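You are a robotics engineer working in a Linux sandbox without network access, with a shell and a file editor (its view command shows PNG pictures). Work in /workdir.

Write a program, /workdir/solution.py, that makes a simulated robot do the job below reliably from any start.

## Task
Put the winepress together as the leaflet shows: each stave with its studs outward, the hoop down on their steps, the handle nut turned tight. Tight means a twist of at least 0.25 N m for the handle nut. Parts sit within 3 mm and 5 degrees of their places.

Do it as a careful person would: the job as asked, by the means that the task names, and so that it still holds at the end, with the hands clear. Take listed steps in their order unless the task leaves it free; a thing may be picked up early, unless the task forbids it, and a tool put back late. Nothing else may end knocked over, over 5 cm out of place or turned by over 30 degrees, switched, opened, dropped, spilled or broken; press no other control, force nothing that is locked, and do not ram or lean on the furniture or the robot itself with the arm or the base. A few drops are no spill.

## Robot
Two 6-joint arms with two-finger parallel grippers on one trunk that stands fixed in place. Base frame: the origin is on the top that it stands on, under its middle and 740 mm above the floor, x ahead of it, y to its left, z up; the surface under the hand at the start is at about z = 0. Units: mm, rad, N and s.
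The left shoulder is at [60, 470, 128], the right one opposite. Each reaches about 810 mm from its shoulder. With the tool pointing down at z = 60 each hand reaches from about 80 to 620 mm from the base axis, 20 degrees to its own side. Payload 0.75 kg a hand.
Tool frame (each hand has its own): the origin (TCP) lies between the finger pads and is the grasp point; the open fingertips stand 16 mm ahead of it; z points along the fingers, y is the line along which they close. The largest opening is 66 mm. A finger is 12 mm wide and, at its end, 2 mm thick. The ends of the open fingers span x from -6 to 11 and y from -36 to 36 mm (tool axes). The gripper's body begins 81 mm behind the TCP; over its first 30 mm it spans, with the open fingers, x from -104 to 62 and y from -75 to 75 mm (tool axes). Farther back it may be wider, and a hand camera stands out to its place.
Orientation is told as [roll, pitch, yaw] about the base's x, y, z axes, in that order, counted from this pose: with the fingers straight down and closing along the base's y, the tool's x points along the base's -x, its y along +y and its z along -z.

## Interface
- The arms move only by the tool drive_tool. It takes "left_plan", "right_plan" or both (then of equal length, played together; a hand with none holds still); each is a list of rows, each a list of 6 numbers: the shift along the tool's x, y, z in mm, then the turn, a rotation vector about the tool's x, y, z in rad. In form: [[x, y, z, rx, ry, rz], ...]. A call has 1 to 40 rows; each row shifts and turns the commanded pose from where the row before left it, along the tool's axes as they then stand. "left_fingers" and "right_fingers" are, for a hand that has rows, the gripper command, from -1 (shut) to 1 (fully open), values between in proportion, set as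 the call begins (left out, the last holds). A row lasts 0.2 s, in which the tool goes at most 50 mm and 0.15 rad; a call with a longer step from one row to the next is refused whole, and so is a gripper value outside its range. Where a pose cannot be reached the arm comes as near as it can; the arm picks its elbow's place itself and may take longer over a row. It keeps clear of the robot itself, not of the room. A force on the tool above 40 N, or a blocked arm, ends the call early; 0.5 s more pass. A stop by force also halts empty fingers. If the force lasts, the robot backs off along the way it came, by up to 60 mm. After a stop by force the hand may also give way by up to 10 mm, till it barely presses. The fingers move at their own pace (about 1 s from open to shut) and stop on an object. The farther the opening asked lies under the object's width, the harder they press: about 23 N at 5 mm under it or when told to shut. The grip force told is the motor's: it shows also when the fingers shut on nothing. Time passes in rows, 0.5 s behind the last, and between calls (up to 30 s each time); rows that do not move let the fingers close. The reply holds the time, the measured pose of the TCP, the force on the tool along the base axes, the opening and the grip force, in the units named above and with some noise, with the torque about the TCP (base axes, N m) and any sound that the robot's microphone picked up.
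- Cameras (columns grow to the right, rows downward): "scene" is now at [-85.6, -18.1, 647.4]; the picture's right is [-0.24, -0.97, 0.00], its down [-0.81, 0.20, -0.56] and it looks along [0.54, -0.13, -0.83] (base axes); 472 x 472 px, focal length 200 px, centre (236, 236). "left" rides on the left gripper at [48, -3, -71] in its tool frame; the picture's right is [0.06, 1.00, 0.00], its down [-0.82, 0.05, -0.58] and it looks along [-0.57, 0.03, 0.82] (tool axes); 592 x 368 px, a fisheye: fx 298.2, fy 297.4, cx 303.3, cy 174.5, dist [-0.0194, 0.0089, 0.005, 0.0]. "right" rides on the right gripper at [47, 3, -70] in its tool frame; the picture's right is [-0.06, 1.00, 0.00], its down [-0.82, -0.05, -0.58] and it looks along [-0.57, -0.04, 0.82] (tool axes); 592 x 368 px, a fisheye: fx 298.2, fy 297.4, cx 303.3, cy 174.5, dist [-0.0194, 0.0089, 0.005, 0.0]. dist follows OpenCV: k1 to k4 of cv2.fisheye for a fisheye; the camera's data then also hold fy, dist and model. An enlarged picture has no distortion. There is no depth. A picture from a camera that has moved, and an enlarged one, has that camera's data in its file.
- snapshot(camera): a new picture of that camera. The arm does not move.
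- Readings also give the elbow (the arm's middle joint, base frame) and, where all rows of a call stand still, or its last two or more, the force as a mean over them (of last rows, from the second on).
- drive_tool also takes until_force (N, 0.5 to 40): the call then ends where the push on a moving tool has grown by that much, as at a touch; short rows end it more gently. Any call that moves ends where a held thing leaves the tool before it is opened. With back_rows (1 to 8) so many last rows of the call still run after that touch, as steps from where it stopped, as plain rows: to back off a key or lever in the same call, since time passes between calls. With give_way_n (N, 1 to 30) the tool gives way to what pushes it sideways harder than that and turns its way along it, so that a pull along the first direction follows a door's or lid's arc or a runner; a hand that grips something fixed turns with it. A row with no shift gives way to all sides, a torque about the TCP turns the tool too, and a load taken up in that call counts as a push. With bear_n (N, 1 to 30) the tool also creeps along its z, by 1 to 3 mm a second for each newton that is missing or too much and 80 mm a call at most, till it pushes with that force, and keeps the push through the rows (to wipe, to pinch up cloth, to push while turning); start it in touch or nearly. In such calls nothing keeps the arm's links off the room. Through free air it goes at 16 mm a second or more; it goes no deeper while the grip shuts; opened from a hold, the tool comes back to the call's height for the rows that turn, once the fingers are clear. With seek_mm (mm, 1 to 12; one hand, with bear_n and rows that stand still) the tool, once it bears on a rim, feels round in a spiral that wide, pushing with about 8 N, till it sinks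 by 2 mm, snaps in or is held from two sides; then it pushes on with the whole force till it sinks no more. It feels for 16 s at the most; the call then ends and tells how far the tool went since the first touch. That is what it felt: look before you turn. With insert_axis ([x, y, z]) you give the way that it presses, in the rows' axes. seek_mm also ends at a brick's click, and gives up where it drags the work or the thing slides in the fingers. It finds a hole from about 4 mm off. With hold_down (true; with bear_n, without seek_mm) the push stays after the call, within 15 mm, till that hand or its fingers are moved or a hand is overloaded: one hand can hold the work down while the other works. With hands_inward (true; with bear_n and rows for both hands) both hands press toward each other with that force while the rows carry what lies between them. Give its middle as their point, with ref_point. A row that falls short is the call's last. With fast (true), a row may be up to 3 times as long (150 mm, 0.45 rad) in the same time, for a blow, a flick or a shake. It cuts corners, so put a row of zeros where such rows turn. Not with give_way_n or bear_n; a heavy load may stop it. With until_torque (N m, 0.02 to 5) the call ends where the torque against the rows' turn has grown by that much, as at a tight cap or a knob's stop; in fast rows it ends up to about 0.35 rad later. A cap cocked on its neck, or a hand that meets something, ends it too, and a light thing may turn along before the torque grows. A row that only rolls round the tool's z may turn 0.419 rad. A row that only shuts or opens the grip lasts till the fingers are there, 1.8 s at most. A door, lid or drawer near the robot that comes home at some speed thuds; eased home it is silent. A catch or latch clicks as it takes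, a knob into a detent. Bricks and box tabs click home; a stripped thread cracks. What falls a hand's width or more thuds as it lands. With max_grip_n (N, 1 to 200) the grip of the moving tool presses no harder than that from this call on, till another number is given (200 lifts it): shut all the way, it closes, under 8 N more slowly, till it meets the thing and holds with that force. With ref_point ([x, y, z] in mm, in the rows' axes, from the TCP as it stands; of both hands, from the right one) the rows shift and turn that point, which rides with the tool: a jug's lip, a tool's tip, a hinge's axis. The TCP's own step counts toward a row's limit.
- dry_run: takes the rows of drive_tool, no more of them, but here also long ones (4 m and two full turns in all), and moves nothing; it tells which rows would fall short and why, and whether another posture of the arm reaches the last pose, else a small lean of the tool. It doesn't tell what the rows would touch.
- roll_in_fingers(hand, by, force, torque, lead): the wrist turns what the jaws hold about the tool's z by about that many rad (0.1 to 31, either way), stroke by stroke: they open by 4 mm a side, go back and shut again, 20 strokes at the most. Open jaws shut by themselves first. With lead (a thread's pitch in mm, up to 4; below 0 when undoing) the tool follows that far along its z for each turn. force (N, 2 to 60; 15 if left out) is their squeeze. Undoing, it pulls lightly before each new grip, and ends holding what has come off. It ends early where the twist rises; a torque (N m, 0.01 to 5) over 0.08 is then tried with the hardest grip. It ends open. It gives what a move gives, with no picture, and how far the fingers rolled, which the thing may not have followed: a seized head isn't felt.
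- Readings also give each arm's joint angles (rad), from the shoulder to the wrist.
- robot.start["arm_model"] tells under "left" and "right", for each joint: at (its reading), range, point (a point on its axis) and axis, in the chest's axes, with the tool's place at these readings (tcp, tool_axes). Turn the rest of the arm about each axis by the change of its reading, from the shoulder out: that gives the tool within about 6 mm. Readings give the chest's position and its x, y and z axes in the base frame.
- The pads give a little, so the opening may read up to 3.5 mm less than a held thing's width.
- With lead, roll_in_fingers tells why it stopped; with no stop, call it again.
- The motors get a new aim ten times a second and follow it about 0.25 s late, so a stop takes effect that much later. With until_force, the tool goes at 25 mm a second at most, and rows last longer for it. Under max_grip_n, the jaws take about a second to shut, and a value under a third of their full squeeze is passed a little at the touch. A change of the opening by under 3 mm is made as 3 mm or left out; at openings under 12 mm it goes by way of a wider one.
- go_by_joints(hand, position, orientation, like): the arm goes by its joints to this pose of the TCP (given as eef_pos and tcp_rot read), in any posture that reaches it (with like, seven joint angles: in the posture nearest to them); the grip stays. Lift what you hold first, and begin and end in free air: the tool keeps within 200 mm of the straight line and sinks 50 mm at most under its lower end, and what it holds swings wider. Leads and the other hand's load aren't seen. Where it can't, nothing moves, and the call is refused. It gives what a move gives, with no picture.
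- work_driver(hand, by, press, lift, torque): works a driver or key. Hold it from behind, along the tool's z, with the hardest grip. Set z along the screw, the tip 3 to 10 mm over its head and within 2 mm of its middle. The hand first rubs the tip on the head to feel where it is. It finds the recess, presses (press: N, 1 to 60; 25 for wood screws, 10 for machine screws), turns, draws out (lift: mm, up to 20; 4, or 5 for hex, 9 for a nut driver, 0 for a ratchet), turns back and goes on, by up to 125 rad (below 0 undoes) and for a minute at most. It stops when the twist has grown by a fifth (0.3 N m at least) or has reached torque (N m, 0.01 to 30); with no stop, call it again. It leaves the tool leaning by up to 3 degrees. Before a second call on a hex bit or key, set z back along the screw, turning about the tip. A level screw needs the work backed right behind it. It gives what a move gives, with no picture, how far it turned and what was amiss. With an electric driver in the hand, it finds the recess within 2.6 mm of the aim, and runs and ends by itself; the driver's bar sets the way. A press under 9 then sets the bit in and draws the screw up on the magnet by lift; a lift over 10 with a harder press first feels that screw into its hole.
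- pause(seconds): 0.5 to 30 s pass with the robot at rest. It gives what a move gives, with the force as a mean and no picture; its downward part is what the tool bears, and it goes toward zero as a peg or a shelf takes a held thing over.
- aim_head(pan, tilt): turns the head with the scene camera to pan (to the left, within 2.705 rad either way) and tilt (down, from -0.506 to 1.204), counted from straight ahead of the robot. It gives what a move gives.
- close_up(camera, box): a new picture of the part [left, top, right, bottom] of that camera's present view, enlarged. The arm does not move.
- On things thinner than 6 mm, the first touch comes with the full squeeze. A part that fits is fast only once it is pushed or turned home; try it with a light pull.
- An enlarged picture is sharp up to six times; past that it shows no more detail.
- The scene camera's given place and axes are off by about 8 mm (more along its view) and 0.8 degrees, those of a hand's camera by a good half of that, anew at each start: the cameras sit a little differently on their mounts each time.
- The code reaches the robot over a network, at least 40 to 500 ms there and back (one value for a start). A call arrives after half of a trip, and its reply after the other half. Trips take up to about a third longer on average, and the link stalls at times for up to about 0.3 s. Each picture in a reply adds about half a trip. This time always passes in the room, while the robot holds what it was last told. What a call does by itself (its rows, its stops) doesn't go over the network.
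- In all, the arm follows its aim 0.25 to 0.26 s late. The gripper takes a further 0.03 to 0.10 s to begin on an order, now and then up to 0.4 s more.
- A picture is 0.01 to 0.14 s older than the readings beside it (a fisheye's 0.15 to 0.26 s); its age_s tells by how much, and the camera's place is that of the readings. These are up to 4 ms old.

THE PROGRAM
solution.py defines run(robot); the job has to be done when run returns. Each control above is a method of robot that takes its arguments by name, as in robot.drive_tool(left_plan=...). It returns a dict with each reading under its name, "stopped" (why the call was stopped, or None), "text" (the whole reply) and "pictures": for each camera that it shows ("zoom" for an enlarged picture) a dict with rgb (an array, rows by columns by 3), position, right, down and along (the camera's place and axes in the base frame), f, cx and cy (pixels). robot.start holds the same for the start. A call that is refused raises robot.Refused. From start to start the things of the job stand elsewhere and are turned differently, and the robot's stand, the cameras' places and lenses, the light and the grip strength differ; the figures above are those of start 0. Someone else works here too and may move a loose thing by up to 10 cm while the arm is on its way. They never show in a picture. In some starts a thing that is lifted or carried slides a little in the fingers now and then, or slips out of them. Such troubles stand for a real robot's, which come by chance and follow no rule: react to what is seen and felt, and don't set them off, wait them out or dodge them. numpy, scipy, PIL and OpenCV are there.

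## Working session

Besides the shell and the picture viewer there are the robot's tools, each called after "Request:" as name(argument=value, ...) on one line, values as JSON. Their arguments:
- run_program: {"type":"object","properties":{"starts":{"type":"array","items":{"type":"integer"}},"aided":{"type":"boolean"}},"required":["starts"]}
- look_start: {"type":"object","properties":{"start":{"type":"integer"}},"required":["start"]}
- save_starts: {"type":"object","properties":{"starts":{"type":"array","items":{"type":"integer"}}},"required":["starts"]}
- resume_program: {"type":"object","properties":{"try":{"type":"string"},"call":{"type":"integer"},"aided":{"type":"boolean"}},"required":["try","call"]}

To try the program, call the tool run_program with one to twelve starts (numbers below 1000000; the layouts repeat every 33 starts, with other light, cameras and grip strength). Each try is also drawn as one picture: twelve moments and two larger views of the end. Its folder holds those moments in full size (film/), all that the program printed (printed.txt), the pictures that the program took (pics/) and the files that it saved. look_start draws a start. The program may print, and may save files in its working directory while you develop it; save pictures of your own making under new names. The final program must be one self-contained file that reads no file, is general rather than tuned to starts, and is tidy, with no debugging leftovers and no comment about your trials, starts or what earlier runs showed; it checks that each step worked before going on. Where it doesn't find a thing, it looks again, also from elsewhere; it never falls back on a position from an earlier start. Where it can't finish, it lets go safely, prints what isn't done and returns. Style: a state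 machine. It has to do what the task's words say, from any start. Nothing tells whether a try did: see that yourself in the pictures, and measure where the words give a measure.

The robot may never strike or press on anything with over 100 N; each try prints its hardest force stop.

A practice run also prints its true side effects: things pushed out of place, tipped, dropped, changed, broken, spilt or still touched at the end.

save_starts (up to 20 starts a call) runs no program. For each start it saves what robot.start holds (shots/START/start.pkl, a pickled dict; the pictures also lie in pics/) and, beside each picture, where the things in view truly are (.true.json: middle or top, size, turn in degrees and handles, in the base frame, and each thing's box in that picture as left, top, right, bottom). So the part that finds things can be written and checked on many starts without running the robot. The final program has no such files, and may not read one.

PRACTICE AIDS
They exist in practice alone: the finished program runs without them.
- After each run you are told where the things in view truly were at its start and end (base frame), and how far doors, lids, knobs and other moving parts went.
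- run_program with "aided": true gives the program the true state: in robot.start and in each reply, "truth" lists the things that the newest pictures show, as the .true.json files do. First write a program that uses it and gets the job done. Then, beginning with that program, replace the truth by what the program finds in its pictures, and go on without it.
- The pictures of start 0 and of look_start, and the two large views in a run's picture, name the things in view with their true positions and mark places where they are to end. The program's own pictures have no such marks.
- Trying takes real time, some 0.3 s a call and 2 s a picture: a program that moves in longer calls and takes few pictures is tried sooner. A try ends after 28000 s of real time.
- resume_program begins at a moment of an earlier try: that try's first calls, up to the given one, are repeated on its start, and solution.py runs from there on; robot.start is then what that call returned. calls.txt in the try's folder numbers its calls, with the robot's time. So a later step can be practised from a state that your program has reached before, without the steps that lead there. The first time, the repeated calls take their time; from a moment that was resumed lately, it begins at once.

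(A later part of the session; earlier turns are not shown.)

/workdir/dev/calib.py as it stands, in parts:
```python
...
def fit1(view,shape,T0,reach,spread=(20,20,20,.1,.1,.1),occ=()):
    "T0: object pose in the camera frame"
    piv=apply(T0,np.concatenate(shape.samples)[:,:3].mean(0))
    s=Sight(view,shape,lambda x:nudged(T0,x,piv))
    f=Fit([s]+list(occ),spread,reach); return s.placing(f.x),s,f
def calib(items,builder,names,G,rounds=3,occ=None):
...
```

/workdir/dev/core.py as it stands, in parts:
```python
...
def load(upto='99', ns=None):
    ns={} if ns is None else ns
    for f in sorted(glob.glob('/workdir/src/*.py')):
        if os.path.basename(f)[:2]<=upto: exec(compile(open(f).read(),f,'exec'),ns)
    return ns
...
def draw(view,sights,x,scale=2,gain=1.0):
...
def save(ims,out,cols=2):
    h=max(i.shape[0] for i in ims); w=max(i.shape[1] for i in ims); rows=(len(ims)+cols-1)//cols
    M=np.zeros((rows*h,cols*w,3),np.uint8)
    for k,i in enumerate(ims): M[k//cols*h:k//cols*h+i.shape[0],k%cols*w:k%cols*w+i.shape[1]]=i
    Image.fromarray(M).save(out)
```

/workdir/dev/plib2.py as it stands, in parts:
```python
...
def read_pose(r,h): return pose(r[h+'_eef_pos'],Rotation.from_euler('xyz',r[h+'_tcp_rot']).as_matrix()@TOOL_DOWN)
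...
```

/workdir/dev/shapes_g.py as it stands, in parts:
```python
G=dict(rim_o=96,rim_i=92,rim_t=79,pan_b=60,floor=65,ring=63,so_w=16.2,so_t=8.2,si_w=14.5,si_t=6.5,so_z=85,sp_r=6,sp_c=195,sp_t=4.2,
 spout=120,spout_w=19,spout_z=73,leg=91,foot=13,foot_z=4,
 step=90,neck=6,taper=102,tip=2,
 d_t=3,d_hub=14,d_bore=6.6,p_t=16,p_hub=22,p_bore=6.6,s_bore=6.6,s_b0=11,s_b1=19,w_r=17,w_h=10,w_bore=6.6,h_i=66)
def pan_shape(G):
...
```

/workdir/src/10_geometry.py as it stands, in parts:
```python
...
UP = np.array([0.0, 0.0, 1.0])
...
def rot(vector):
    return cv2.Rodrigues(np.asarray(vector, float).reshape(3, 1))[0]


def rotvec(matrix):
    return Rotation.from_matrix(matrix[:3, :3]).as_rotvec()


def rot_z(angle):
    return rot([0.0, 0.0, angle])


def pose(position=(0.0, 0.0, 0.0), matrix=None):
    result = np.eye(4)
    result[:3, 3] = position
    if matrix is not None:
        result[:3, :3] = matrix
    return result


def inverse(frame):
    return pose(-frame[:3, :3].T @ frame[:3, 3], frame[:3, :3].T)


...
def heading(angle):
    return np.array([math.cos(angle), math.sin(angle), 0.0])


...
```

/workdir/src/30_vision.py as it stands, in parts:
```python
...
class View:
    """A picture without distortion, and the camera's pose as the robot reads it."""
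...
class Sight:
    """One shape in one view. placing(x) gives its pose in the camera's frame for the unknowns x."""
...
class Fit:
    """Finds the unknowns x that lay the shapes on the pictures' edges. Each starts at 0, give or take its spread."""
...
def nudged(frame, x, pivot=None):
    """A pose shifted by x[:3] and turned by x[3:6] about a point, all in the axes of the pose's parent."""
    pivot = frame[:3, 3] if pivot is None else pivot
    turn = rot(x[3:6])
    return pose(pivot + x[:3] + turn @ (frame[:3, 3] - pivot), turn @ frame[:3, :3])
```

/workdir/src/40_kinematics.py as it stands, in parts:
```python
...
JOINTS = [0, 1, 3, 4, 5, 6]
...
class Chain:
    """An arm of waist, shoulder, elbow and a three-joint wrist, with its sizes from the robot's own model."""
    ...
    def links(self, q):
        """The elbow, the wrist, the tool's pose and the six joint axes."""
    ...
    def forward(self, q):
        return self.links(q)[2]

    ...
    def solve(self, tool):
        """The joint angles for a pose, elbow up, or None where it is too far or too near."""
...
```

```bash
cd /workdir && cat dev/core.py dev/shapes_g.py dev/calib.py dev/plib2.py dev/p5.py dev/mont.py
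```

```text
import glob, json, pickle, os, sys
from PIL import Image
def load(upto='99', ns=None):
    ns={} if ns is None else ns
    for f in sorted(glob.glob('/workdir/src/*.py')):
        if os.path.basename(f)[:2]<=upto: exec(compile(open(f).read(),f,'exec'),ns)
    return ns
import numpy as np, cv2
def pic(path):
    d=json.load(open(path[:-4]+'.json')); d={k:(np.array(v) if isinstance(v,list) else v) for k,v in d.items()}
    d['rgb']=np.array(Image.open(path).convert('RGB')); return d
def draw(view,sights,x,scale=2,gain=1.0):
    im=cv2.resize(np.clip(view.rgb*gain,0,255).astype(np.uint8),None,fx=scale,fy=scale,interpolation=cv2.INTER_CUBIC)
    for s in sights:
        if s.view is not view or not s.measured or not len(s.points): continue
        T=s.placing(x); u=(view.project(s.points@T[:3,:3].T+T[:3,3])+0.5)*scale-0.5
        hits=getattr(s,'hits',np.zeros(len(u)))
        if len(hits)!=len(u): hits=np.zeros(len(u))
        for p,h in zip(u,hits):
            cv2.circle(im,(int(round(p[0]*8)),int(round(p[1]*8))),8 if scale>=1.5 else 6,(0,255,0) if h>0.4 else (0,120,255),-1,cv2.LINE_AA,3)
    return im
def save(ims,out,cols=2):
    h=max(i.shape[0] for i in ims); w=max(i.shape[1] for i in ims); rows=(len(ims)+cols-1)//cols
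    M=np.zeros((rows*h,cols*w,3),np.uint8)
    for k,i in enumerate(ims): M[k//cols*h:k//cols*h+i.shape[0],k%cols*w:k%cols*w+i.shape[1]]=i
    Image.fromarray(M).save(out)
G=dict(rim_o=96,rim_i=92,rim_t=79,pan_b=60,floor=65,ring=63,so_w=16.2,so_t=8.2,si_w=14.5,si_t=6.5,so_z=85,sp_r=6,sp_c=195,sp_t=4.2,
 spout=120,spout_w=19,spout_z=73,leg=91,foot=13,foot_z=4,
 step=90,neck=6,taper=102,tip=2,
 d_t=3,d_hub=14,d_bore=6.6,p_t=16,p_hub=22,p_bore=6.6,s_bore=6.6,s_b0=11,s_b1=19,w_r=17,w_h=10,w_bore=6.6,h_i=66)
def pan_shape(G):
    s=Shape()
    s.circle(G['rim_o'],G['rim_t'],1,1,RED,100,lit=False,gap=0.26)
    s.circle(G['rim_i'],G['rim_t'],1,-1,RED,100,lit=True,gap=0.26)
    s.circle(G['rim_o'],G['pan_b'],-1,1,RED,80,gap=0.26)
    s.solids+= [(Cylinder(G['rim_o'],G['pan_b'],G['rim_t']),Cylinder(G['rim_i'],-1e4,1e4)),(Cylinder(G['rim_o'],G['pan_b'],G['floor']),None),(Cylinder(6,G['floor'],200),None)]
    s.barrel(G['sp_r'],G['floor']+15,125,STEEL,10)
    s.circle(G['sp_t'],200,1,1,STEEL,12)
    for k in range(10):
        F=pose(matrix=rot_z(np.radians(18+36*k)))@pose([G['ring'],0,0]); R=F[:3,:3]
        for (t,w,o) in ((G['so_t'],G['so_w'],1),(G['si_t'],G['si_w'],-1)):
            for sg in (-1,1):
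                s.line(apply(F,[sg*t,-w,G['so_z']]),apply(F,[sg*t,w,G['so_z']]),UP,R@[sg*o,0,0],RED,6,True)
                s.line(apply(F,[-t,sg*w,G['so_z']]),apply(F,[t,sg*w,G['so_z']]),UP,R@[0,sg*o,0],RED,3,True)
        s.solids.append((Convex.box(F,[-G['so_t'],-G['so_w'],G['floor']],[G['so_t'],G['so_w'],G['so_z']]),Convex.box(F,[-G['si_t'],-G['si_w'],-1e3],[G['si_t'],G['si_w'],1e3])))
    for sg in (-1,1):
        s.line([98,sg*G['spout_w'],G['spout_z']],[G['spout'],sg*G['spout_w'],G['spout_z']],UP,[0,sg,0],RED,6)
    for a in (60,180,300):
        s.circle(G['foot'],G['foot_z'],1,1,BLACK,16,centre=G['leg']*heading(np.radians(a))[:2])
    return s
def stave_shape(G):
    s=Shape()
    prof=[(-6,0),(6,0),(6,G['step']),(-6+G['neck'],G['step']),(-6+G['neck'],G['taper']),(-6+G['tip'],112),(-6,112)]
    p0=[(-6,0),(6,0),(6,90),(0,90),(0,102),(-4,112),(-6,112)]
    cnt=iter([c for k in range(7) for c in [max(1,int(round(np.hypot(*np.subtract(p0[(k+1)%7],p0[k]))/3)))]*2+([9] if k!=3 else [])])
    ln=s.line; s.line=lambda a,b,c,d,e,n,lit=False: ln(a,b,c,d,e,next(cnt),lit)
    s.prism(prof,14,WOOD,0.5)
    s.solids=[(Convex.box(np.eye(4),[-6,-14,0],[6,14,G['step']]),None),(Convex.around([[x,y,z] for x,z in prof[3:]+[(-6,G['step'])] for y in (-14,14)]),None)]
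    return s
def disc_shape(G):
    s=Shape(); s.tube(G['d_bore'],51,0,G['d_t'],STEEL,80); s.tube(G['d_bore'],G['d_hub'],G['d_t'],22,STEEL,30,foot=False); s.circle(G['d_bore'],22,1,-1,STEEL,20); return s
def plate_shape(G):
    s=Shape(); s.tube(G['p_bore'],51,0,G['p_t'],BROWN,80); s.tube(G['p_bore'],G['p_hub'],G['p_t'],30,BROWN,40,foot=False); s.circle(G['p_bore'],30,1,-1,BROWN,20); return s
def spacer_shape(G):
    s=Shape(); s.tube(G['s_bore'],25,0,30,WOOD,48); s.circle(G['s_bore'],30,1,-1,WOOD,20)
    s.circle(25,G['s_b0'],-1,1,ANY,40);s.circle(25,G['s_b1'],-1,1,ANY,40); return s
def washer_shape(G):
    s=Shape(); s.tube(G['w_bore'],G['w_r'],0,G['w_h'],GOLD,40); s.circle(G['w_bore'],G['w_h'],1,-1,GOLD,20); return s
def hoop_shape(G):
    s=Shape(); s.tube(G['h_i'],71,0,18,BLACK,90); s.circle(G['h_i'],18,1,-1,BLACK,90); s.circle(G['h_i'],0,-1,-1,BLACK,90); return s
import sys; sys.path.insert(0,'/workdir/dev')
from core import *
ns=load('30'); globals().update(ns)
exec(open('/workdir/dev/shapes_g.py').read())
from scipy.optimize import least_squares
def fit1(view,shape,T0,reach,spread=(20,20,20,.1,.1,.1),occ=()):
    "T0: object pose in the camera frame"
    piv=apply(T0,np.concatenate(shape.samples)[:,:3].mean(0))
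    s=Sight(view,shape,lambda x:nudged(T0,x,piv))
    f=Fit([s]+list(occ),spread,reach); return s.placing(f.x),s,f
def calib(items,builder,names,G,rounds=3,occ=None):
    "items: list of [view,T]"
    for r in range(rounds):
        shape=builder(G); M=[]
        for it in items:
            it[1],s,f=fit1(it[0],shape,it[1],2.0,occ=it[2] if len(it)>2 else ())
            s.search(f.x,[s]+list(it[2] if len(it)>2 else ()),2.0 if r==0 else 1.0)
            near=s.worth*np.exp(-0.5*(s.found/max(2.0,(1.0 if r==0 else 0.5)*s.scale))**2); k=near.argmax(1); ok=near.max(1)>0.25
            tgt=s.pixels+s.normals*s.found[np.arange(len(k)),k][:,None]
            M.append((s.index[ok],tgt[ok],s.normals[ok]))
        def res(p):
            g=dict(G); g.update(zip(names,p[:len(names)])); sh=builder(g); out=[(p[:len(names)]-[G[n] for n in names])*0.3]
            for i,(it,(idx,tgt,nm)) in enumerate(zip(items,M)):
                T=nudged(it[1],p[len(names)+6*i:len(names)+6*i+6]*[1,1,1,.01,.01,.01])
                P=sh.edges_from(inverse(T)[:3,3])[0][idx]
                out.append(((it[0].project(apply(T,P))-tgt)*nm).sum(1))
            return np.concatenate(out)
        p0=np.r_[[G[n] for n in names],np.zeros(6*len(items))]
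        o=least_squares(res,p0,loss='cauchy',f_scale=0.5,max_nfev=12,diff_step=None,x_scale=1.0)
        G.update(zip(names,o.x[:len(names)]))
        for i,it in enumerate(items): it[1]=nudged(it[1],o.x[len(names)+6*i:len(names)+6*i+6]*[1,1,1,.01,.01,.01])
        print({n:round(float(G[n]),2) for n in names},'med',np.median(np.abs(o.fun)).round(2))
    return G
import pickle, time
def tool_at(p,yaw=0,lean=0): return pose(p,rot_z(np.radians(yaw))@about_y(-np.radians(lean))@TOOL_DOWN)
def read_pose(r,h): return pose(r[h+'_eef_pos'],Rotation.from_euler('xyz',r[h+'_tcp_rot']).as_matrix()@TOOL_DOWN)
def fproject(pic,X):
    d=np.atleast_2d(X)-pic['position']
    x,y,z=d@pic['right'],d@pic['down'],d@pic['along']
    if pic.get('model')=='fisheye':
        r=np.hypot(x,y); t=np.arctan2(r,z); k=pic['dist']
        td=t*(1+k[0]*t**2+k[1]*t**4+k[2]*t**6+k[3]*t**8); s=td/np.maximum(r,1e-9)
        return np.c_[pic['cx']+pic['f']*x*s,pic['cy']+pic['fy']*y*s]
    return np.c_[pic['cx']+pic['f']*x/z,pic['cy']+pic['f']*y/z]
class P:
    def __init__(s,robot):
        s.robot=robot; s.r=robot.start; s.cmd={}; s.ch={}; s.log=[]; s.mount={}
        for h in ('left','right'):
            s.cmd[h]=raised(read_pose(s.r,h),5); s.ch[h]=Chain(s.r['arm_model'][h],np.array(s.r['chest position']))
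            s.mount[h]=inverse(read_pose(s.r,h))@camera_pose(s.r['pictures'][h])
    def path(s,h,Ts,fingers=None,**kw):
        rows=[]
        for T in Ts:
            d=inverse(s.cmd[h])@T; rows.append([float(x) for x in np.r_[d[:3,3],rotvec(d)]]); s.cmd[h]=T
        for i in range(0,len(rows),40):
            a={h+'_plan':rows[i:i+40]}
            if fingers is not None: a[h+'_fingers']=fingers
            s.r=s.robot.drive_tool(**a,**kw)
            if s.r['stopped']: print('STOP',s.r['stopped']); s.cmd[h]=read_pose(s.r,h)
        s.log.append(dict(kind='move',h=h,cmd=s.cmd[h],read={a:b for a,b in s.r.items() if a not in('pictures','text','truth')}))
    def go(s,h,T,**kw):
        c=s.ch[h]; a,b=c.solve(s.cmd[h]),c.solve(T)
        if b is None or (b<c.limits[:,0]+.1).any() or (b>c.limits[:,1]-.05).any(): return False
        n=1
        while True:
            Ts=[s.cmd[h]]+[c.forward(a+(b-a)*(k+1)/n) for k in range(n)]
            D=[inverse(u)@v for u,v in zip(Ts,Ts[1:])]
            if all(length(d[:3,3])<48 and length(rotvec(d))<.145 for d in D): break
            n+=1
        s.path(h,Ts[1:],**kw); return True
    def zoom(s,c,X,rad,tag=''):
        p=dict(s.robot.start['pictures'][c])
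        if c!='scene':
            C=read_pose(s.r,c)@s.mount[c]; p.update(position=C[:3,3],right=C[:3,0],down=C[:3,1],along=C[:3,2])
        u=fproject(p,X)[0]; hh=p['f']*rad/length(np.array(X)-p['position']); H,W=p['rgb'].shape[:2]
        box=[max(0,u[0]-hh),max(0,u[1]-hh),min(W,u[0]+hh),min(H,max(u[1]+hh,30))]
        try: r=s.robot.close_up(camera=c,box=[float(x) for x in box])
        except s.robot.Refused as e: print(e); return
        s.log.append(dict(kind='pic',tag=tag,h=c,pic=r['pictures']['zoom'],cmd=s.cmd.get(c),read={a:b for a,b in s.r.items() if a not in('pictures','text','truth')},truth=r.get('truth')))
        return r['pictures']['zoom']
    def done(s): pickle.dump((s.robot.start,s.log),open('log.pkl','wb'))
def run(robot):
    t0=time.time()
    a=P(robot); rng=np.random.default_rng(0)
    t=[t for t in robot.start['truth'] if t['name']=='press pan'][0]
    c=np.r_[t['centre'][:2],0]-8*heading(np.radians(t['yaw']-90))
    park={'left':tool_at([250,450,330]),'right':tool_at([250,-450,330])}
    for h in park: a.go(h,park[h])
    a.zoom('scene',c+[0,0,100],130,'pan')
    for h in ('left','right'):
        ch=a.ch[h]; d=c-ch.shoulder; b=np.degrees(np.arctan2(d[1],d[0]))
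        a.go(h,tool_at(c-100*heading(np.radians(b))+[0,0,300],b,20))
        for dy,lean,back,z in [(0,0,40,250),(60,0,40,250),(120,0,40,250),(160,0,40,250),(90,20,40,250),(0,30,80,240),(-60,25,70,240),(-120,0,40,250),(-60,0,40,250),(0,10,100,300),(0,15,70,200),(0,35,150,150),(0,15,70,200)]:
            if a.go(h,tool_at(c-back*heading(np.radians(b+dy))+[0,0,z],b+dy,lean)): a.zoom(h,c+[0,0,90],110,'big')
        q0=ch.solve(a.cmd[h])
        if h=='left':
          for j in range(6):
            for dq in (0.05,0.03,0.015,0,-0.05,-0.02,0.0):
                q=q0.copy(); q[j]+=dq*(1 if j<3 else 1.5); a.go(h,ch.forward(q)); a.zoom(h,c+[0,0,90],110,f'j{j}')
        for k in range(25):
            a.go(h,ch.forward(q0+rng.normal(size=6)*0.025))
        a.go(h,tool_at(c-100*heading(np.radians(b))+[0,0,300],b,20))
        if h=='left':
            for k,(yy,ll) in enumerate(((0,60),(90,0))):
                a.go(h,tool_at([200,150,300],yy-90 if k==0 else 0,ll if k==0 else 45),fingers=1); a.zoom('scene',read_pose(a.r,h)[:3,3]-50*a.cmd[h][:3,2],110,'hand')
        a.go(h,park[h])
    p=robot.snapshot(camera='scene')['pictures']['scene']; im=p['rgb'].astype(float); v=View(p)
    m=(im[...,0]>1.9*im[...,1])&(im[...,0]>50)
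    n,lab,st,ce=cv2.connectedComponentsWithStats(m.astype(np.uint8))
    for k in range(1,n):
        d=v.camera[:3,:3]@v.rays(ce[k])[0]; X=v.camera[:3,3]+d*(30-v.camera[2,3])/d[2]
        if 20<st[k,4]<300 and length((X-c)[:2])>150 and X[0]>20 and X[0]<600 and X[1]>0:
            print('nut',X); a.zoom('scene',X,60,'nut'); ch=a.ch['left']; d=X-ch.shoulder; b=np.degrees(np.arctan2(d[1],d[0]))
            for dy,lean,back,z in [(0,0,0,130),(-40,25,60,130),(40,25,60,130)]:
                a.go('left',tool_at(X-back*heading(np.radians(b+dy))+[0,0,200],b+dy,lean))
                if a.go('left',tool_at(X-back*heading(np.radians(b+dy))+[0,0,z-30],b+dy,lean)): a.zoom('left',X,65,'nut')
            break
    a.done(); print(time.time()-t0,t0)
import sys
from PIL import Image, ImageDraw
def mont(files,out,cols=3,scale=1.0,label=True):
    ims=[Image.open(f).convert('RGB') for f in files]
    w=max(i.width for i in ims); h=max(i.height for i in ims)
    w=int(w*scale);h=int(h*scale)
    rows=(len(ims)+cols-1)//cols
    M=Image.new('RGB',(w*cols,h*rows))
    for k,i in enumerate(ims):
        i=i.resize((int(i.width*scale),int(i.height*scale)),Image.LANCZOS)
        if label: ImageDraw.Draw(i).text((3,3),'/'.join(files[k].split('/')[-3:]),fill=(255,255,0))
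        M.paste(i,((k%cols)*w,(k//cols)*h))
    M.save(out)
if __name__=='__main__':
    mont(sys.argv[4:],sys.argv[1],int(sys.argv[2]),float(sys.argv[3]))
```

View /workdir/start0/pics/000_scene.png

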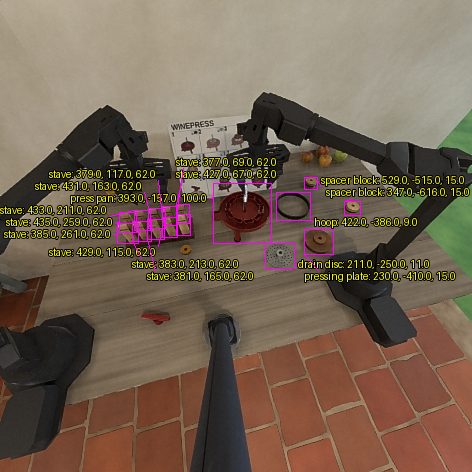

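```bash
cd /workdir && ls runs/009_start2 runs/009_start2/pics | head -30; python3 - <<'E'
import pickle
for s in (2,20):
    st,log=pickle.load(open(f'runs/009_start{s}/log.pkl','rb'))
    from collections import Counter
    print(Counter((e['kind'],e.get('tag'),e['h']) for e in log))
    print([ (t['name'],t['centre'],t.get('yaw')) for t in st['truth']])
    print(st['truth'][0])
E
```

```text
runs/009_start2:
calls.txt
film
film.png
log.pkl
pics
printed.txt
solution.py

runs/009_start2/pics:
000_left.json
000_left.png
000_right.json
000_right.png
000_scene.json
000_scene.png
004_zoom.json
004_zoom.png
007_zoom.json
007_zoom.png
010_zoom.json
010_zoom.png
012_zoom.json
012_zoom.png
015_zoom.json
015_zoom.png
017_zoom.json
017_zoom.png
019_zoom.json
019_zoom.png
Counter({('move', None, 'left'): 88, ('move', None, 'right'): 42, ('pic', 'big', 'right'): 13, ('pic', 'big', 'left'): 9, ('pic', 'j0', 'left'): 7, ('pic', 'j1', 'left'): 7, ('pic', 'j2', 'left'): 7, ('pic', 'j3', 'left'): 7, ('pic', 'j4', 'left'): 7, ('pic', 'j5', 'left'): 7, ('pic', 'nut', 'left'): 3, ('pic', 'hand', 'scene'): 2, ('pic', 'pan', 'scene'): 1, ('pic', 'nut', 'scene'): 1})
[('press pan', [200.0, -37.0, 100.0], -92.0), ('stave', [343.0, 376.0, 62.0], -83.0), ('stave', [349.0, 328.0, 62.0], -83.0), ('stave', [356.0, 281.0, 62.0], -83.0), ('stave', [362.0, 233.0, 62.0], -83.0), ('stave', [368.0, 186.0, 62.0], -83.0), ('stave', [294.0, 370.0, 62.0], -83.0), ('stave', [300.0, 322.0, 62.0], -83.0), ('stave', [306.0, 274.0, 62.0], -83.0), ('stave', [312.0, 227.0, 62.0], -83.0), ('stave', [318.0, 179.0, 62.0], -83.0), ('hoop', [411.0, -299.0, 9.0], -93.0), ('drain disc', [240.0, -234.0, 11.0], -93.0), ('pressing plate', [241.0, -384.0, 15.0], 100.0), ('spacer block', [292.0, -521.0, 15.0], 115.0), ('spacer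 block', [654.0, -268.0, 15.0], 89.0)]
{'name': 'press pan', 'centre': [200.0, -37.0, 100.0], 'size': [195.0, 226.0, 200.0], 'yaw': -92.0, 'tilt': 0, 'foot_top_z': [0.0, 200.0]}
Counter({('move', None, 'left'): 91, ('move', None, 'right'): 36, ('pic', 'big', 'left'): 12, ('pic', 'j0', 'left'): 7, ('pic', 'j1', 'left'): 7, ('pic', 'j2', 'left'): 7, ('pic', 'j3', 'left'): 7, ('pic', 'j4', 'left'): 7, ('pic', 'j5', 'left'): 7, ('pic', 'big', 'right'): 7, ('pic', 'nut', 'left'): 3, ('pic', 'hand', 'scene'): 2, ('pic', 'pan', 'scene'): 1, ('pic', 'nut', 'scene'): 1})
[('press pan', [238.0, 30.0, 100.0], -91.0), ('stave', [337.0, 379.0, 62.0], -94.0), ('stave', [334.0, 331.0, 62.0], -94.0), ('stave', [331.0, 283.0, 62.0], -94.0), ('stave', [328.0, 235.0, 62.0], -94.0), ('stave', [325.0, 187.0, 62.0], -94.0), ('stave', [287.0, 382.0, 62.0], -94.0), ('stave', [284.0, 334.0, 62.0], -94.0), ('stave', [281.0, 286.0, 62.0], -94.0), ('stave', [278.0, 238.0, 62.0], -94.0), ('stave', [275.0, 190.0, 62.0], -94.0), ('hoop', [366.0, -198.0, 9.0], -78.0), ('drain disc', [186.0, -156.0, 11.0], -169.0), ('pressing plate', [140.0, -317.0, 15.0], 149.0), ('spacer block', [541.0, -332.0, 15.0], 17.0), ('spacer block', [373.0, -388.0, 15.0], -16.0)]
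{'name': 'press pan', 'centre': [238.0, 30.0, 100.0], 'size': [195.0, 226.0, 200.0], 'yaw': -91.0, 'tilt': 0, 'foot_top_z': [0.0, 200.0]}
```

```bash
cd /workdir && cat > dev/a9.py <<'E'
exec(open('/workdir/dev/calib.py').read())
ns=load('40'); globals().update(ns)
exec(open('/workdir/dev/plib2.py').read())
G.update(rim_o=96,rim_i=92,rim_t=78.4,pan_b=64.8,floor=67,ring=61.9,so_w=16.25,so_t=8.57,si_w=14.05,si_t=6.23,so_z=84,sp_r=5.8,sp_t=3.9,spout_w=17.3,leg=90)
sh=pan_shape(G)
out={}
for s in (2,20):
    st,log=pickle.load(open(f'runs/009_start{s}/log.pkl','rb'))
    t=st['truth'][0]; a=np.radians(t['yaw']-90)
    Pn=pose(np.r_[t['centre'][:2],0]-8*heading(a),rot_z(a))
    R=[];ims=[]
    for e in log:
        if e['kind']!='pic' or e['tag'] in('hand','nut'): continue
        v=View(e['pic']); T0=inverse(v.camera)@Pn
        piv=v.camera[:3,3]*0
        sg=Sight(v,sh,lambda x:nudged(T0,x,np.zeros(3)))
        f=Fit([sg],[8,8,8,.05,.05,.05],22)
        T=sg.placing(f.x); T,sg,f=fit1(v,sh,T,3.0)
        e['T']=T; e['sup']=sg.support; e['cam']=v.camera; e['cov']=f.covariance
        d=inverse(v.camera)@Pn@inverse(T)
        print(s,e['tag'],e['h'],round(sg.support,2),len(sg.points),d[:3,3].round(1),np.degrees(rotvec(d)).round(2),np.sqrt(np.diag(f.covariance)).round(3)[[0,2,3,5]])
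        if len(ims)<6: ims.append(draw(v,[sg],f.x,1))
        e['pic']={k:x for k,x in e['pic'].items() if k!='rgb'}
    st={k:x for k,x in st.items()}
    out[s]=(st,log,Pn)
    save(ims,f'tmp/a9_{s}.png',3)
pickle.dump(out,open('tmp/a9.pkl','wb'))
E
python3 dev/a9.py > tmp/a9.txt; grep -v ' j[0-5] ' tmp/a9.txt
```

```text
2 pan scene 0.88 592 [-10.3  -1.1  14.9] [-0.2   0.57  0.82] [0.087 0.651 0.003 0.002]
2 big left 0.94 512 [ 6.9 -0.4 -1.8] [0.41 0.74 0.48] [0.077 0.186 0.002 0.002]
2 big left 0.96 504 [5.3 6.2 6. ] [-0.29  1.47  1.44] [0.069 0.166 0.002 0.002]
2 big left 0.96 514 [7.8 3.  3.2] [1.56 0.13 0.83] [0.07  0.183 0.002 0.002]
2 big left 0.94 521 [ 2.7 -1.2 -0.5] [ 1.5  -0.68 -0.87] [0.069 0.171 0.002 0.002]
2 big left 0.93 512 [ 2.2 -2.2 -0.5] [ 0.96 -0.82 -0.53] [0.073 0.181 0.002 0.002]
2 big left 0.89 580 [9.3 2.9 3.1] [1.41 0.43 1.03] [0.073 0.241 0.002 0.001]
2 big left 0.86 564 [ 7.7  6.6 -1.4] [1.64 0.45 0.89] [0.083 0.179 0.002 0.002]
2 big left 0.83 574 [ 7.4 11.6  8.4] [ 2.51 -0.27  0.91] [0.098 0.359 0.002 0.001]
2 big left 0.83 572 [ 7.7 -1.2  1.9] [0.41 0.34 0.89] [0.084 0.184 0.002 0.002]
2 big right 0.91 518 [-8.4 -1.9  4.4] [ 1.65  0.16 -5.73] [0.076 0.185 0.002 0.002]
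2 big right 0.9 512 [-7.2 -3.5  1.9] [ 3.46  2.93 -3.59] [0.073 0.187 0.002 0.002]
2 big right 0.52 520 [ 3.6 -4.9  0.5] [ 1.23  3.38 -2.43] [0.099 0.302 0.004 0.002]
2 big right 0.95 522 [-2.  -6.6  5.7] [-1.21  5.07 -1.52] [0.069 0.161 0.002 0.002]
2 big right 0.94 497 [-5.4 -6.1  1.4] [ 2.51  4.36 -2.1 ] [0.066 0.148 0.002 0.002]
2 big right 0.28 505 [-28.9   2.5  -2.4] [ 1.32  4.19 -0.77] [0.109 0.325 0.003 0.002]
2 big right 0.96 485 [-5.  -2.4  9.5] [-2.6   1.23 -6.01] [0.066 0.164 0.002 0.002]
2 big right 0.97 497 [-1.2 -4.3 10. ] [-3.79  2.38 -3.72] [0.069 0.168 0.002 0.001]
2 big right 0.95 500 [-4.4 -0.9  9.3] [-2.08 -0.43 -5.44] [0.069 0.159 0.002 0.002]
2 big right 0.86 573 [-7.9 -0.9  6.6] [ 1.84  0.15 -5.7 ] [0.073 0.271 0.002 0.002]
2 big right 0.3 559 [-28.7   5.3  -6. ] [ 1.83  5.35 -1.74] [0.126 0.304 0.003 0.003]
2 big right 0.79 588 [-10.1   0.2   6.1] [ 2.19  2.76 -6.97] [0.101 0.383 0.002 0.001]
2 big right 0.24 578 [-15.2  -0.4  -5.6] [1.18 1.77 0.52] [0.129 0.284 0.003 0.003]
20 pan scene 0.86 588 [  4.1  -7.  -10.3] [-0.27 -0.31  0.05] [0.1   0.768 0.003 0.002]
20 big left 0.95 522 [-12.1  -1.9   6.6] [-1.33  0.79 -2.01] [0.07  0.165 0.002 0.001]
20 big left 0.96 506 [-10.9  -4.5   3.6] [-0.48  0.04 -2.53] [0.072 0.169 0.002 0.002]
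20 big left 0.93 518 [-6.6 -4.8  2.6] [ 0.61  0.29 -2.33] [0.074 0.18  0.002 0.002]
20 big left 0.97 489 [-8.8 -4.6  1.4] [ 0.13  0.12 -2.54] [0.07  0.151 0.002 0.002]
20 big left 0.97 476 [-12.1  -0.8   6.8] [-1.33  0.84 -2.02] [0.072 0.193 0.002 0.002]
20 big left 0.95 497 [-8.5 -0.5  8.3] [-0.65  1.8  -1.24] [0.066 0.162 0.002 0.002]
20 big left 0.94 521 [-6.3  0.3  7.6] [ 0.27  1.8  -1.26] [0.069 0.161 0.002 0.002]
20 big left 0.95 509 [-9.3  0.7  8.1] [-0.86  1.75 -1.31] [0.068 0.153 0.002 0.002]
20 big left 0.89 563 [-12.1  -1.4   7.7] [-1.32  0.81 -1.99] [0.07  0.223 0.002 0.001]
20 big left 0.92 540 [-12.4  -0.1   6.4] [-1.34  0.84 -2.05] [0.077 0.154 0.002 0.001]
20 big left 0.81 571 [-12.6   2.    8. ] [-1.24  0.83 -2.04] [0.106 0.354 0.002 0.001]
20 big left 0.88 554 [-12.1  -0.1   6.6] [-1.37  0.88 -2.02] [0.08  0.162 0.002 0.002]
20 big right 0.93 516 [-2.3  2.1  8.1] [ 0.58  0.87 -5.76] [0.075 0.162 0.002 0.002]
20 big right 0.95 506 [-4.8  0.5  8.7] [ 0.59  2.62 -7.01] [0.07  0.185 0.002 0.002]
20 big right 0.97 475 [-1.3 -0.2  8.3] [-2.45  2.38 -5.58] [0.069 0.164 0.002 0.002]
20 big right 0.87 574 [-3.8  1.7  9.7] [ 0.55  1.18 -6.18] [0.072 0.24  0.002 0.002]
20 big right 0.82 560 [-4.6  1.8  8. ] [ 0.55  1.91 -6.86] [0.084 0.168 0.002 0.002]
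20 big right 0.79 578 [-5.2  2.6  8.8] [ 0.69  3.65 -7.12] [0.104 0.394 0.002 0.001]
20 big right 0.81 560 [-4.8  2.   8.1] [ 0.57  1.94 -6.89] [0.084 0.173 0.002 0.002]
```

```bash
cd /workdir && cat > dev/a9b.py <<'E'
exec(open('/workdir/dev/calib.py').read())
ns=load('40'); globals().update(ns)
exec(open('/workdir/dev/plib2.py').read())
np.set_printoptions(precision=2,suppress=True,linewidth=170)
out=pickle.load(open('tmp/a9.pkl','rb'))
def grav(ch,q):
    el,wr,T,ax=ch.links(q); piv=[ch.shoulder,ch.shoulder,el,wr,wr,wr]
    ms=[(0.8,(ch.shoulder+el)/2+0.2*(el-ch.shoulder),1),(0.7,(el+wr)/2,2),(0.8,wr+0.35*(T[:3,3]-wr)-15*T[:3,0],5)]
    return np.array([sum(m*9.81*np.cross((c-piv[j])/1000,-UP)@ax[j] for m,c,l in ms if l>=j) for j in range(6)])
for s,(st,log,Pn) in out.items():
    chs={h:Chain(st['arm_model'][h],np.array(st['chest position'])) for h in('left','right')}
    E=[e for e in log if e['kind']=='pic' and e.get('sup',0)>0.75 and e['h']!='scene']
    for e in E:
        h=e['h']; e['R']=read_pose(e['read'],h); e['q']=chs[h].solve(e['R']); e['M']=inverse(e['R'])@e['cam']
        e['qr']=np.array(e['read'][h+'_joint angles'])[JOINTS]; e['g']=grav(chs[h],e['q'])
    print('q solved - q read',np.array([e['q']-e['qr'] for e in E]).std(0)*1000,np.array([e['q']-e['qr'] for e in E]).mean(0)*1000)
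    for flex in (0,1):
        def res(p,show=False):
            Pp=pose([p[0],p[1],0],rot_z(p[2]/100)); Pq=Pn@Pp; r=[p[:3]/[2,2,1]]
            for i,h in enumerate(('left','right')):
                o=p[3+18*i:21+18*i]; r.append(o[:6]/5); r.append(o[6:12]/[4,4,4,.8,.8,.8]); r.append(o[12:]/(2 if flex else 1e-3))
                for e in E:
                    if e['h']!=h: continue
                    C=chs[h].forward(e['q']+o[:6]/100+o[12:]/100*e['g'])@e['M']@pose(o[6:9],rot(o[9:12]/100))
                    d=inverse(C)@Pq@inverse(e['T']); v=np.r_[d[:3,3],np.degrees(rotvec(d))]
                    r.append(v/[1,1,1,.2,.2,.2]*(1 if e['tag']=='big' else .3))
                    if show and (e['tag']=='big' or flex): print(h,e['tag'],v,e['q'],e['g'][[1,2,3,4,5]])
            return np.concatenate(r)
        o=least_squares(res,np.zeros(39)); print(s,'flex',flex,'cost',o.cost); print(o.x[:3]);print(o.x[3:21]);print(o.x[21:])
        if flex==0: res(o.x,True)
E
python3 dev/a9b.py
```

```text
q solved - q read [0.52 0.87 1.52 0.97 1.3  1.2 ] [-0.31 -0.18  0.92  0.05 -1.03  0.92]
2 flex 0 cost 157.84770071095934
[3.15 1.52 0.74]
[-0.11  1.24 -2.82 -1.36  4.24  0.15  0.99  0.83  4.56 -0.23  0.17  0.11  0.   -0.    0.    0.    0.    0.  ]
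[ 1.29  1.5  -1.22 -5.22  3.39 -8.1  -1.05 -2.3   3.42 -0.22 -0.15 -0.33 -0.   -0.    0.    0.    0.   -0.  ]
left big [-0.2  -1.47 -2.48 -0.93 -0.01 -0.09] [ 1.29  0.51  0.77 -0.01  1.86 -0.  ] [ 7.39  3.36  0.    0.12 -0.  ]
left big [-1.52  1.44  0.42 -0.1  -0.03  0.46] [ 1.36  0.68  0.48 -0.01  1.98  1.11] [ 7.89  3.15  0.1   0.05 -0.  ]
left big [ 0.12 -1.27 -0.08  0.21 -0.09 -0.09] [ 1.29 -0.02  1.67 -0.01  0.99  0.01] [ 4.84  3.74  0.    0.37 -0.  ]
left big [-0.72 -1.13  1.27  0.36  0.7  -0.61] [ 1.    0.39  1.06  0.41  1.57 -1.3 ] [ 6.88  3.45 -0.32  0.09 -0.  ]
left big [ 0.85  0.8   0.69 -0.27 -0.14  0.01] [ 1.22  0.67  0.5  -0.    1.97 -1.12] [ 7.86  3.17 -0.1   0.05 -0.  ]
left big [ 1.56  0.28  2.27  0.07 -0.22  0.36] [ 1.29  0.17  1.16 -0.01  1.66 -0.  ] [ 5.69  3.49  0.    0.2  -0.  ]
left big [ 0.13  2.67 -3.72  0.31  0.03 -0.01] [ 1.29  0.16  1.49 -0.01  1.23  0.  ] [ 5.81  3.63  0.    0.25 -0.  ]
left big [-0.21  6.76  3.02  1.16 -0.17 -0.05] [ 1.29 -0.21  2.22 -0.02  0.54  0.02] [ 3.36  3.48  0.01  0.4  -0.  ]
left big [-0.05 -5.07 -0.37 -0.93 -0.07 -0.02] [ 1.29  0.15  1.51 -0.01  1.21  0.01] [ 5.75  3.62  0.01  0.26 -0.  ]
right big [ 0.16 -1.14 -0.77 -0.25  0.06 -0.05] [ 1.25  0.19  1.27 -0.01  1.68  0.01] [ 5.79  3.48  0.    0.12 -0.  ]
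right big [ 0.68  0.2  -0.25  0.    0.01 -0.04] [ 1.17  0.27  1.15 -0.    1.71 -1.12] [ 6.19  3.4  -0.1   0.06 -0.  ]
right big [ 0.04 -0.02 -0.52 -0.07  0.1  -0.03] [ 1.22  0.55  0.7  -0.01  1.88 -2.82] [ 7.3   3.1  -0.03 -0.11  0.  ]
right big [-0.01  0.77 -1.1   0.08 -0.03 -0.05] [ 1.01  0.43  0.97  0.34  1.82 -1.73] [ 6.88  3.26 -0.28 -0.05  0.  ]
right big [-1.24 -1.83  0.48  0.16  0.28 -0.22] [ 1.59  0.13  1.44 -0.43  1.49  1.4 ] [5.45 3.45 0.33 0.06 0.  ]
right big [ 0.18 -0.18  0.18 -0.09  0.12 -0.12] [ 1.32  0.46  0.86 -0.01  1.83  2.17] [ 6.97  3.21  0.1  -0.07  0.  ]
right big [ 0.27  0.19  0.03 -0.1  -0.35  0.16] [ 1.32  0.3   1.12 -0.01  1.73  1.14] [ 6.35  3.39  0.11  0.04 -0.  ]
right big [ 1.26 -0.15  1.48 -0.04 -0.1   0.17] [ 1.25 -0.1   1.48 -0.    1.59  0.01] [ 4.1   3.53  0.    0.21 -0.  ]
right big [-1.4   2.02  0.68  0.27 -0.12  0.14] [ 1.24 -0.48  2.43 -0.    0.58  0.  ] [ 1.84  3.55  0.    0.41 -0.  ]
2 flex 1 cost 149.0338249243653
[3.21 1.15 0.78]
[-0.12  1.   -4.03 -1.32  4.44  0.17  0.97  0.51  5.92 -0.87  0.16  0.11 -0.    0.02  0.27  3.01  3.26  0.02]
[ 1.32  2.14 -0.17 -5.22  3.38 -8.1  -1.09 -2.18  3.27 -0.31 -0.16 -0.33  0.   -0.09 -0.34  0.59 -0.05 -0.05]
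q solved - q read [0.64 0.89 0.91 0.98 1.06 1.22] [-0.47 -0.55  0.6   0.03 -0.7   0.58]
20 flex 0 cost 15.348983884989705
[-1.25  2.01 -0.66]
[ 0.7   0.48 -1.03  0.2  -1.45  3.74 -6.51 -2.67  5.9  -0.34 -0.42 -0.26  0.   -0.   -0.    0.   -0.    0.  ]
[ 0.75  1.17 -0.91 -4.37  1.24 -8.72  1.    1.15  5.26 -0.32 -0.13 -0.4   0.    0.    0.   -0.    0.    0.  ]
left big [ 0.07 -0.5   0.   -0.   -0.02 -0.03] [ 1.17  0.28  1.15 -0.01  1.72  0.  ] [ 6.28  3.47  0.    0.12 -0.  ]
left big [ 0.22  0.14 -0.03  0.03 -0.02 -0.03] [ 1.25  0.38  1.   -0.01  1.77  1.12] [ 6.72  3.37  0.11  0.05 -0.  ]
left big [-0.02  0.06 -0.13  0.01  0.01  0.  ] [ 1.24  0.59  0.63 -0.01  1.92  2.16] [ 7.51  3.12  0.09 -0.07 -0.  ]
left big [ 0.07 -0.12 -0.43 -0.03 -0.02  0.02] [ 1.4   0.54  0.8  -0.36  1.88  1.7 ] [ 7.37  3.22  0.28 -0.05 -0.  ]
left big [ 0.22 -0.97 -0.    0.   -0.02  0.03] [ 1.18 -0.19  1.85 -0.01  0.97  0.01] [ 3.79  3.74  0.01  0.37 -0.  ]
left big [-0.2  -0.46 -0.02 -0.03  0.05 -0.06] [ 0.85  0.21  1.34  0.42  1.51 -1.37] [ 5.89  3.45 -0.33  0.06  0.  ]
left big [-0.48 -0.11  0.46 -0.01 -0.01 -0.01] [ 1.1   0.59  0.63 -0.    1.92 -2.16] [ 7.51  3.12 -0.09 -0.07  0.  ]
left big [-0.12  0.01 -0.01 -0.    0.02  0.01] [ 1.1   0.4   0.98 -0.    1.78 -1.13] [ 6.84  3.37 -0.1   0.04  0.  ]
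left big [ 0.08 -0.53  1.39  0.01  0.    0.  ] [ 1.17 -0.02  1.39 -0.    1.61 -0.01] [ 4.63  3.52  0.    0.2  -0.  ]
left big [-0.16  0.23 -0.37 -0.01  0.   -0.02] [ 1.17 -0.01  1.7  -0.01  1.18  0.01] [ 4.79  3.62  0.    0.26 -0.  ]
left big [-0.35  1.3   0.67  0.09 -0.09  0.01] [ 1.17 -0.39  2.37 -0.    0.56 -0.  ] [ 2.35  3.51 -0.    0.41 -0.  ]
left big [ 0.19  0.15 -0.15 -0.03  0.05  0.01] [ 1.18 -0.01  1.73 -0.01  1.16  0.01] [ 4.72  3.6   0.01  0.26 -0.  ]
right big [ 0.43  0.28 -0.53 -0.01  0.02 -0.02] [ 1.22  0.56  0.72 -0.01  1.88  0.01] [ 7.57  3.35  0.01  0.11 -0.  ]
right big [ 0.16 -0.66 -0.1  -0.02 -0.01 -0.01] [ 1.22  0.01  1.66 -0.01  0.99  0.  ] [ 4.97  3.73  0.01  0.36 -0.  ]
right big [-0.33 -0.42  0.67 -0.04  0.05 -0.05] [ 1.5   0.43  1.02 -0.43  1.59  1.29] [ 7.07  3.43  0.33  0.08 -0.  ]
right big [ 0.56 -0.56  1.22 -0.04  0.01 -0.03] [ 1.23  0.2   1.13 -0.02  1.66  0.01] [ 5.85  3.49  0.01  0.2  -0.  ]
right big [ 0.02 -0.02 -0.69 -0.02 -0.02  0.03] [ 1.22  0.19  1.47 -0.02  1.23  0.01] [ 5.97  3.62  0.01  0.25 -0.  ]
right big [-0.48  1.21  0.33  0.11 -0.03  0.01] [ 1.22 -0.19  2.2  -0.02  0.55  0.01] [ 3.49  3.47  0.    0.4  -0.  ]
right big [-0.3   0.25 -0.56 -0.   -0.02  0.04] [ 1.22  0.17  1.51 -0.01  1.21  0.01] [ 5.85  3.61  0.01  0.25 -0.  ]
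20 flex 1 cost 15.16884613058
[-1.28  2.08 -0.65]
[ 0.7   0.56 -0.87  0.2  -1.47  3.74 -6.52 -2.6   5.76 -0.31 -0.42 -0.25  0.   -0.01 -0.04 -0.1  -0.22  0.01]
[ 0.77  1.06 -1.33 -4.3   1.12 -8.73  0.81  0.96  5.21 -0.19 -0.18 -0.43 -0.    0.02  0.12 -0.68  0.15  0.01]
```

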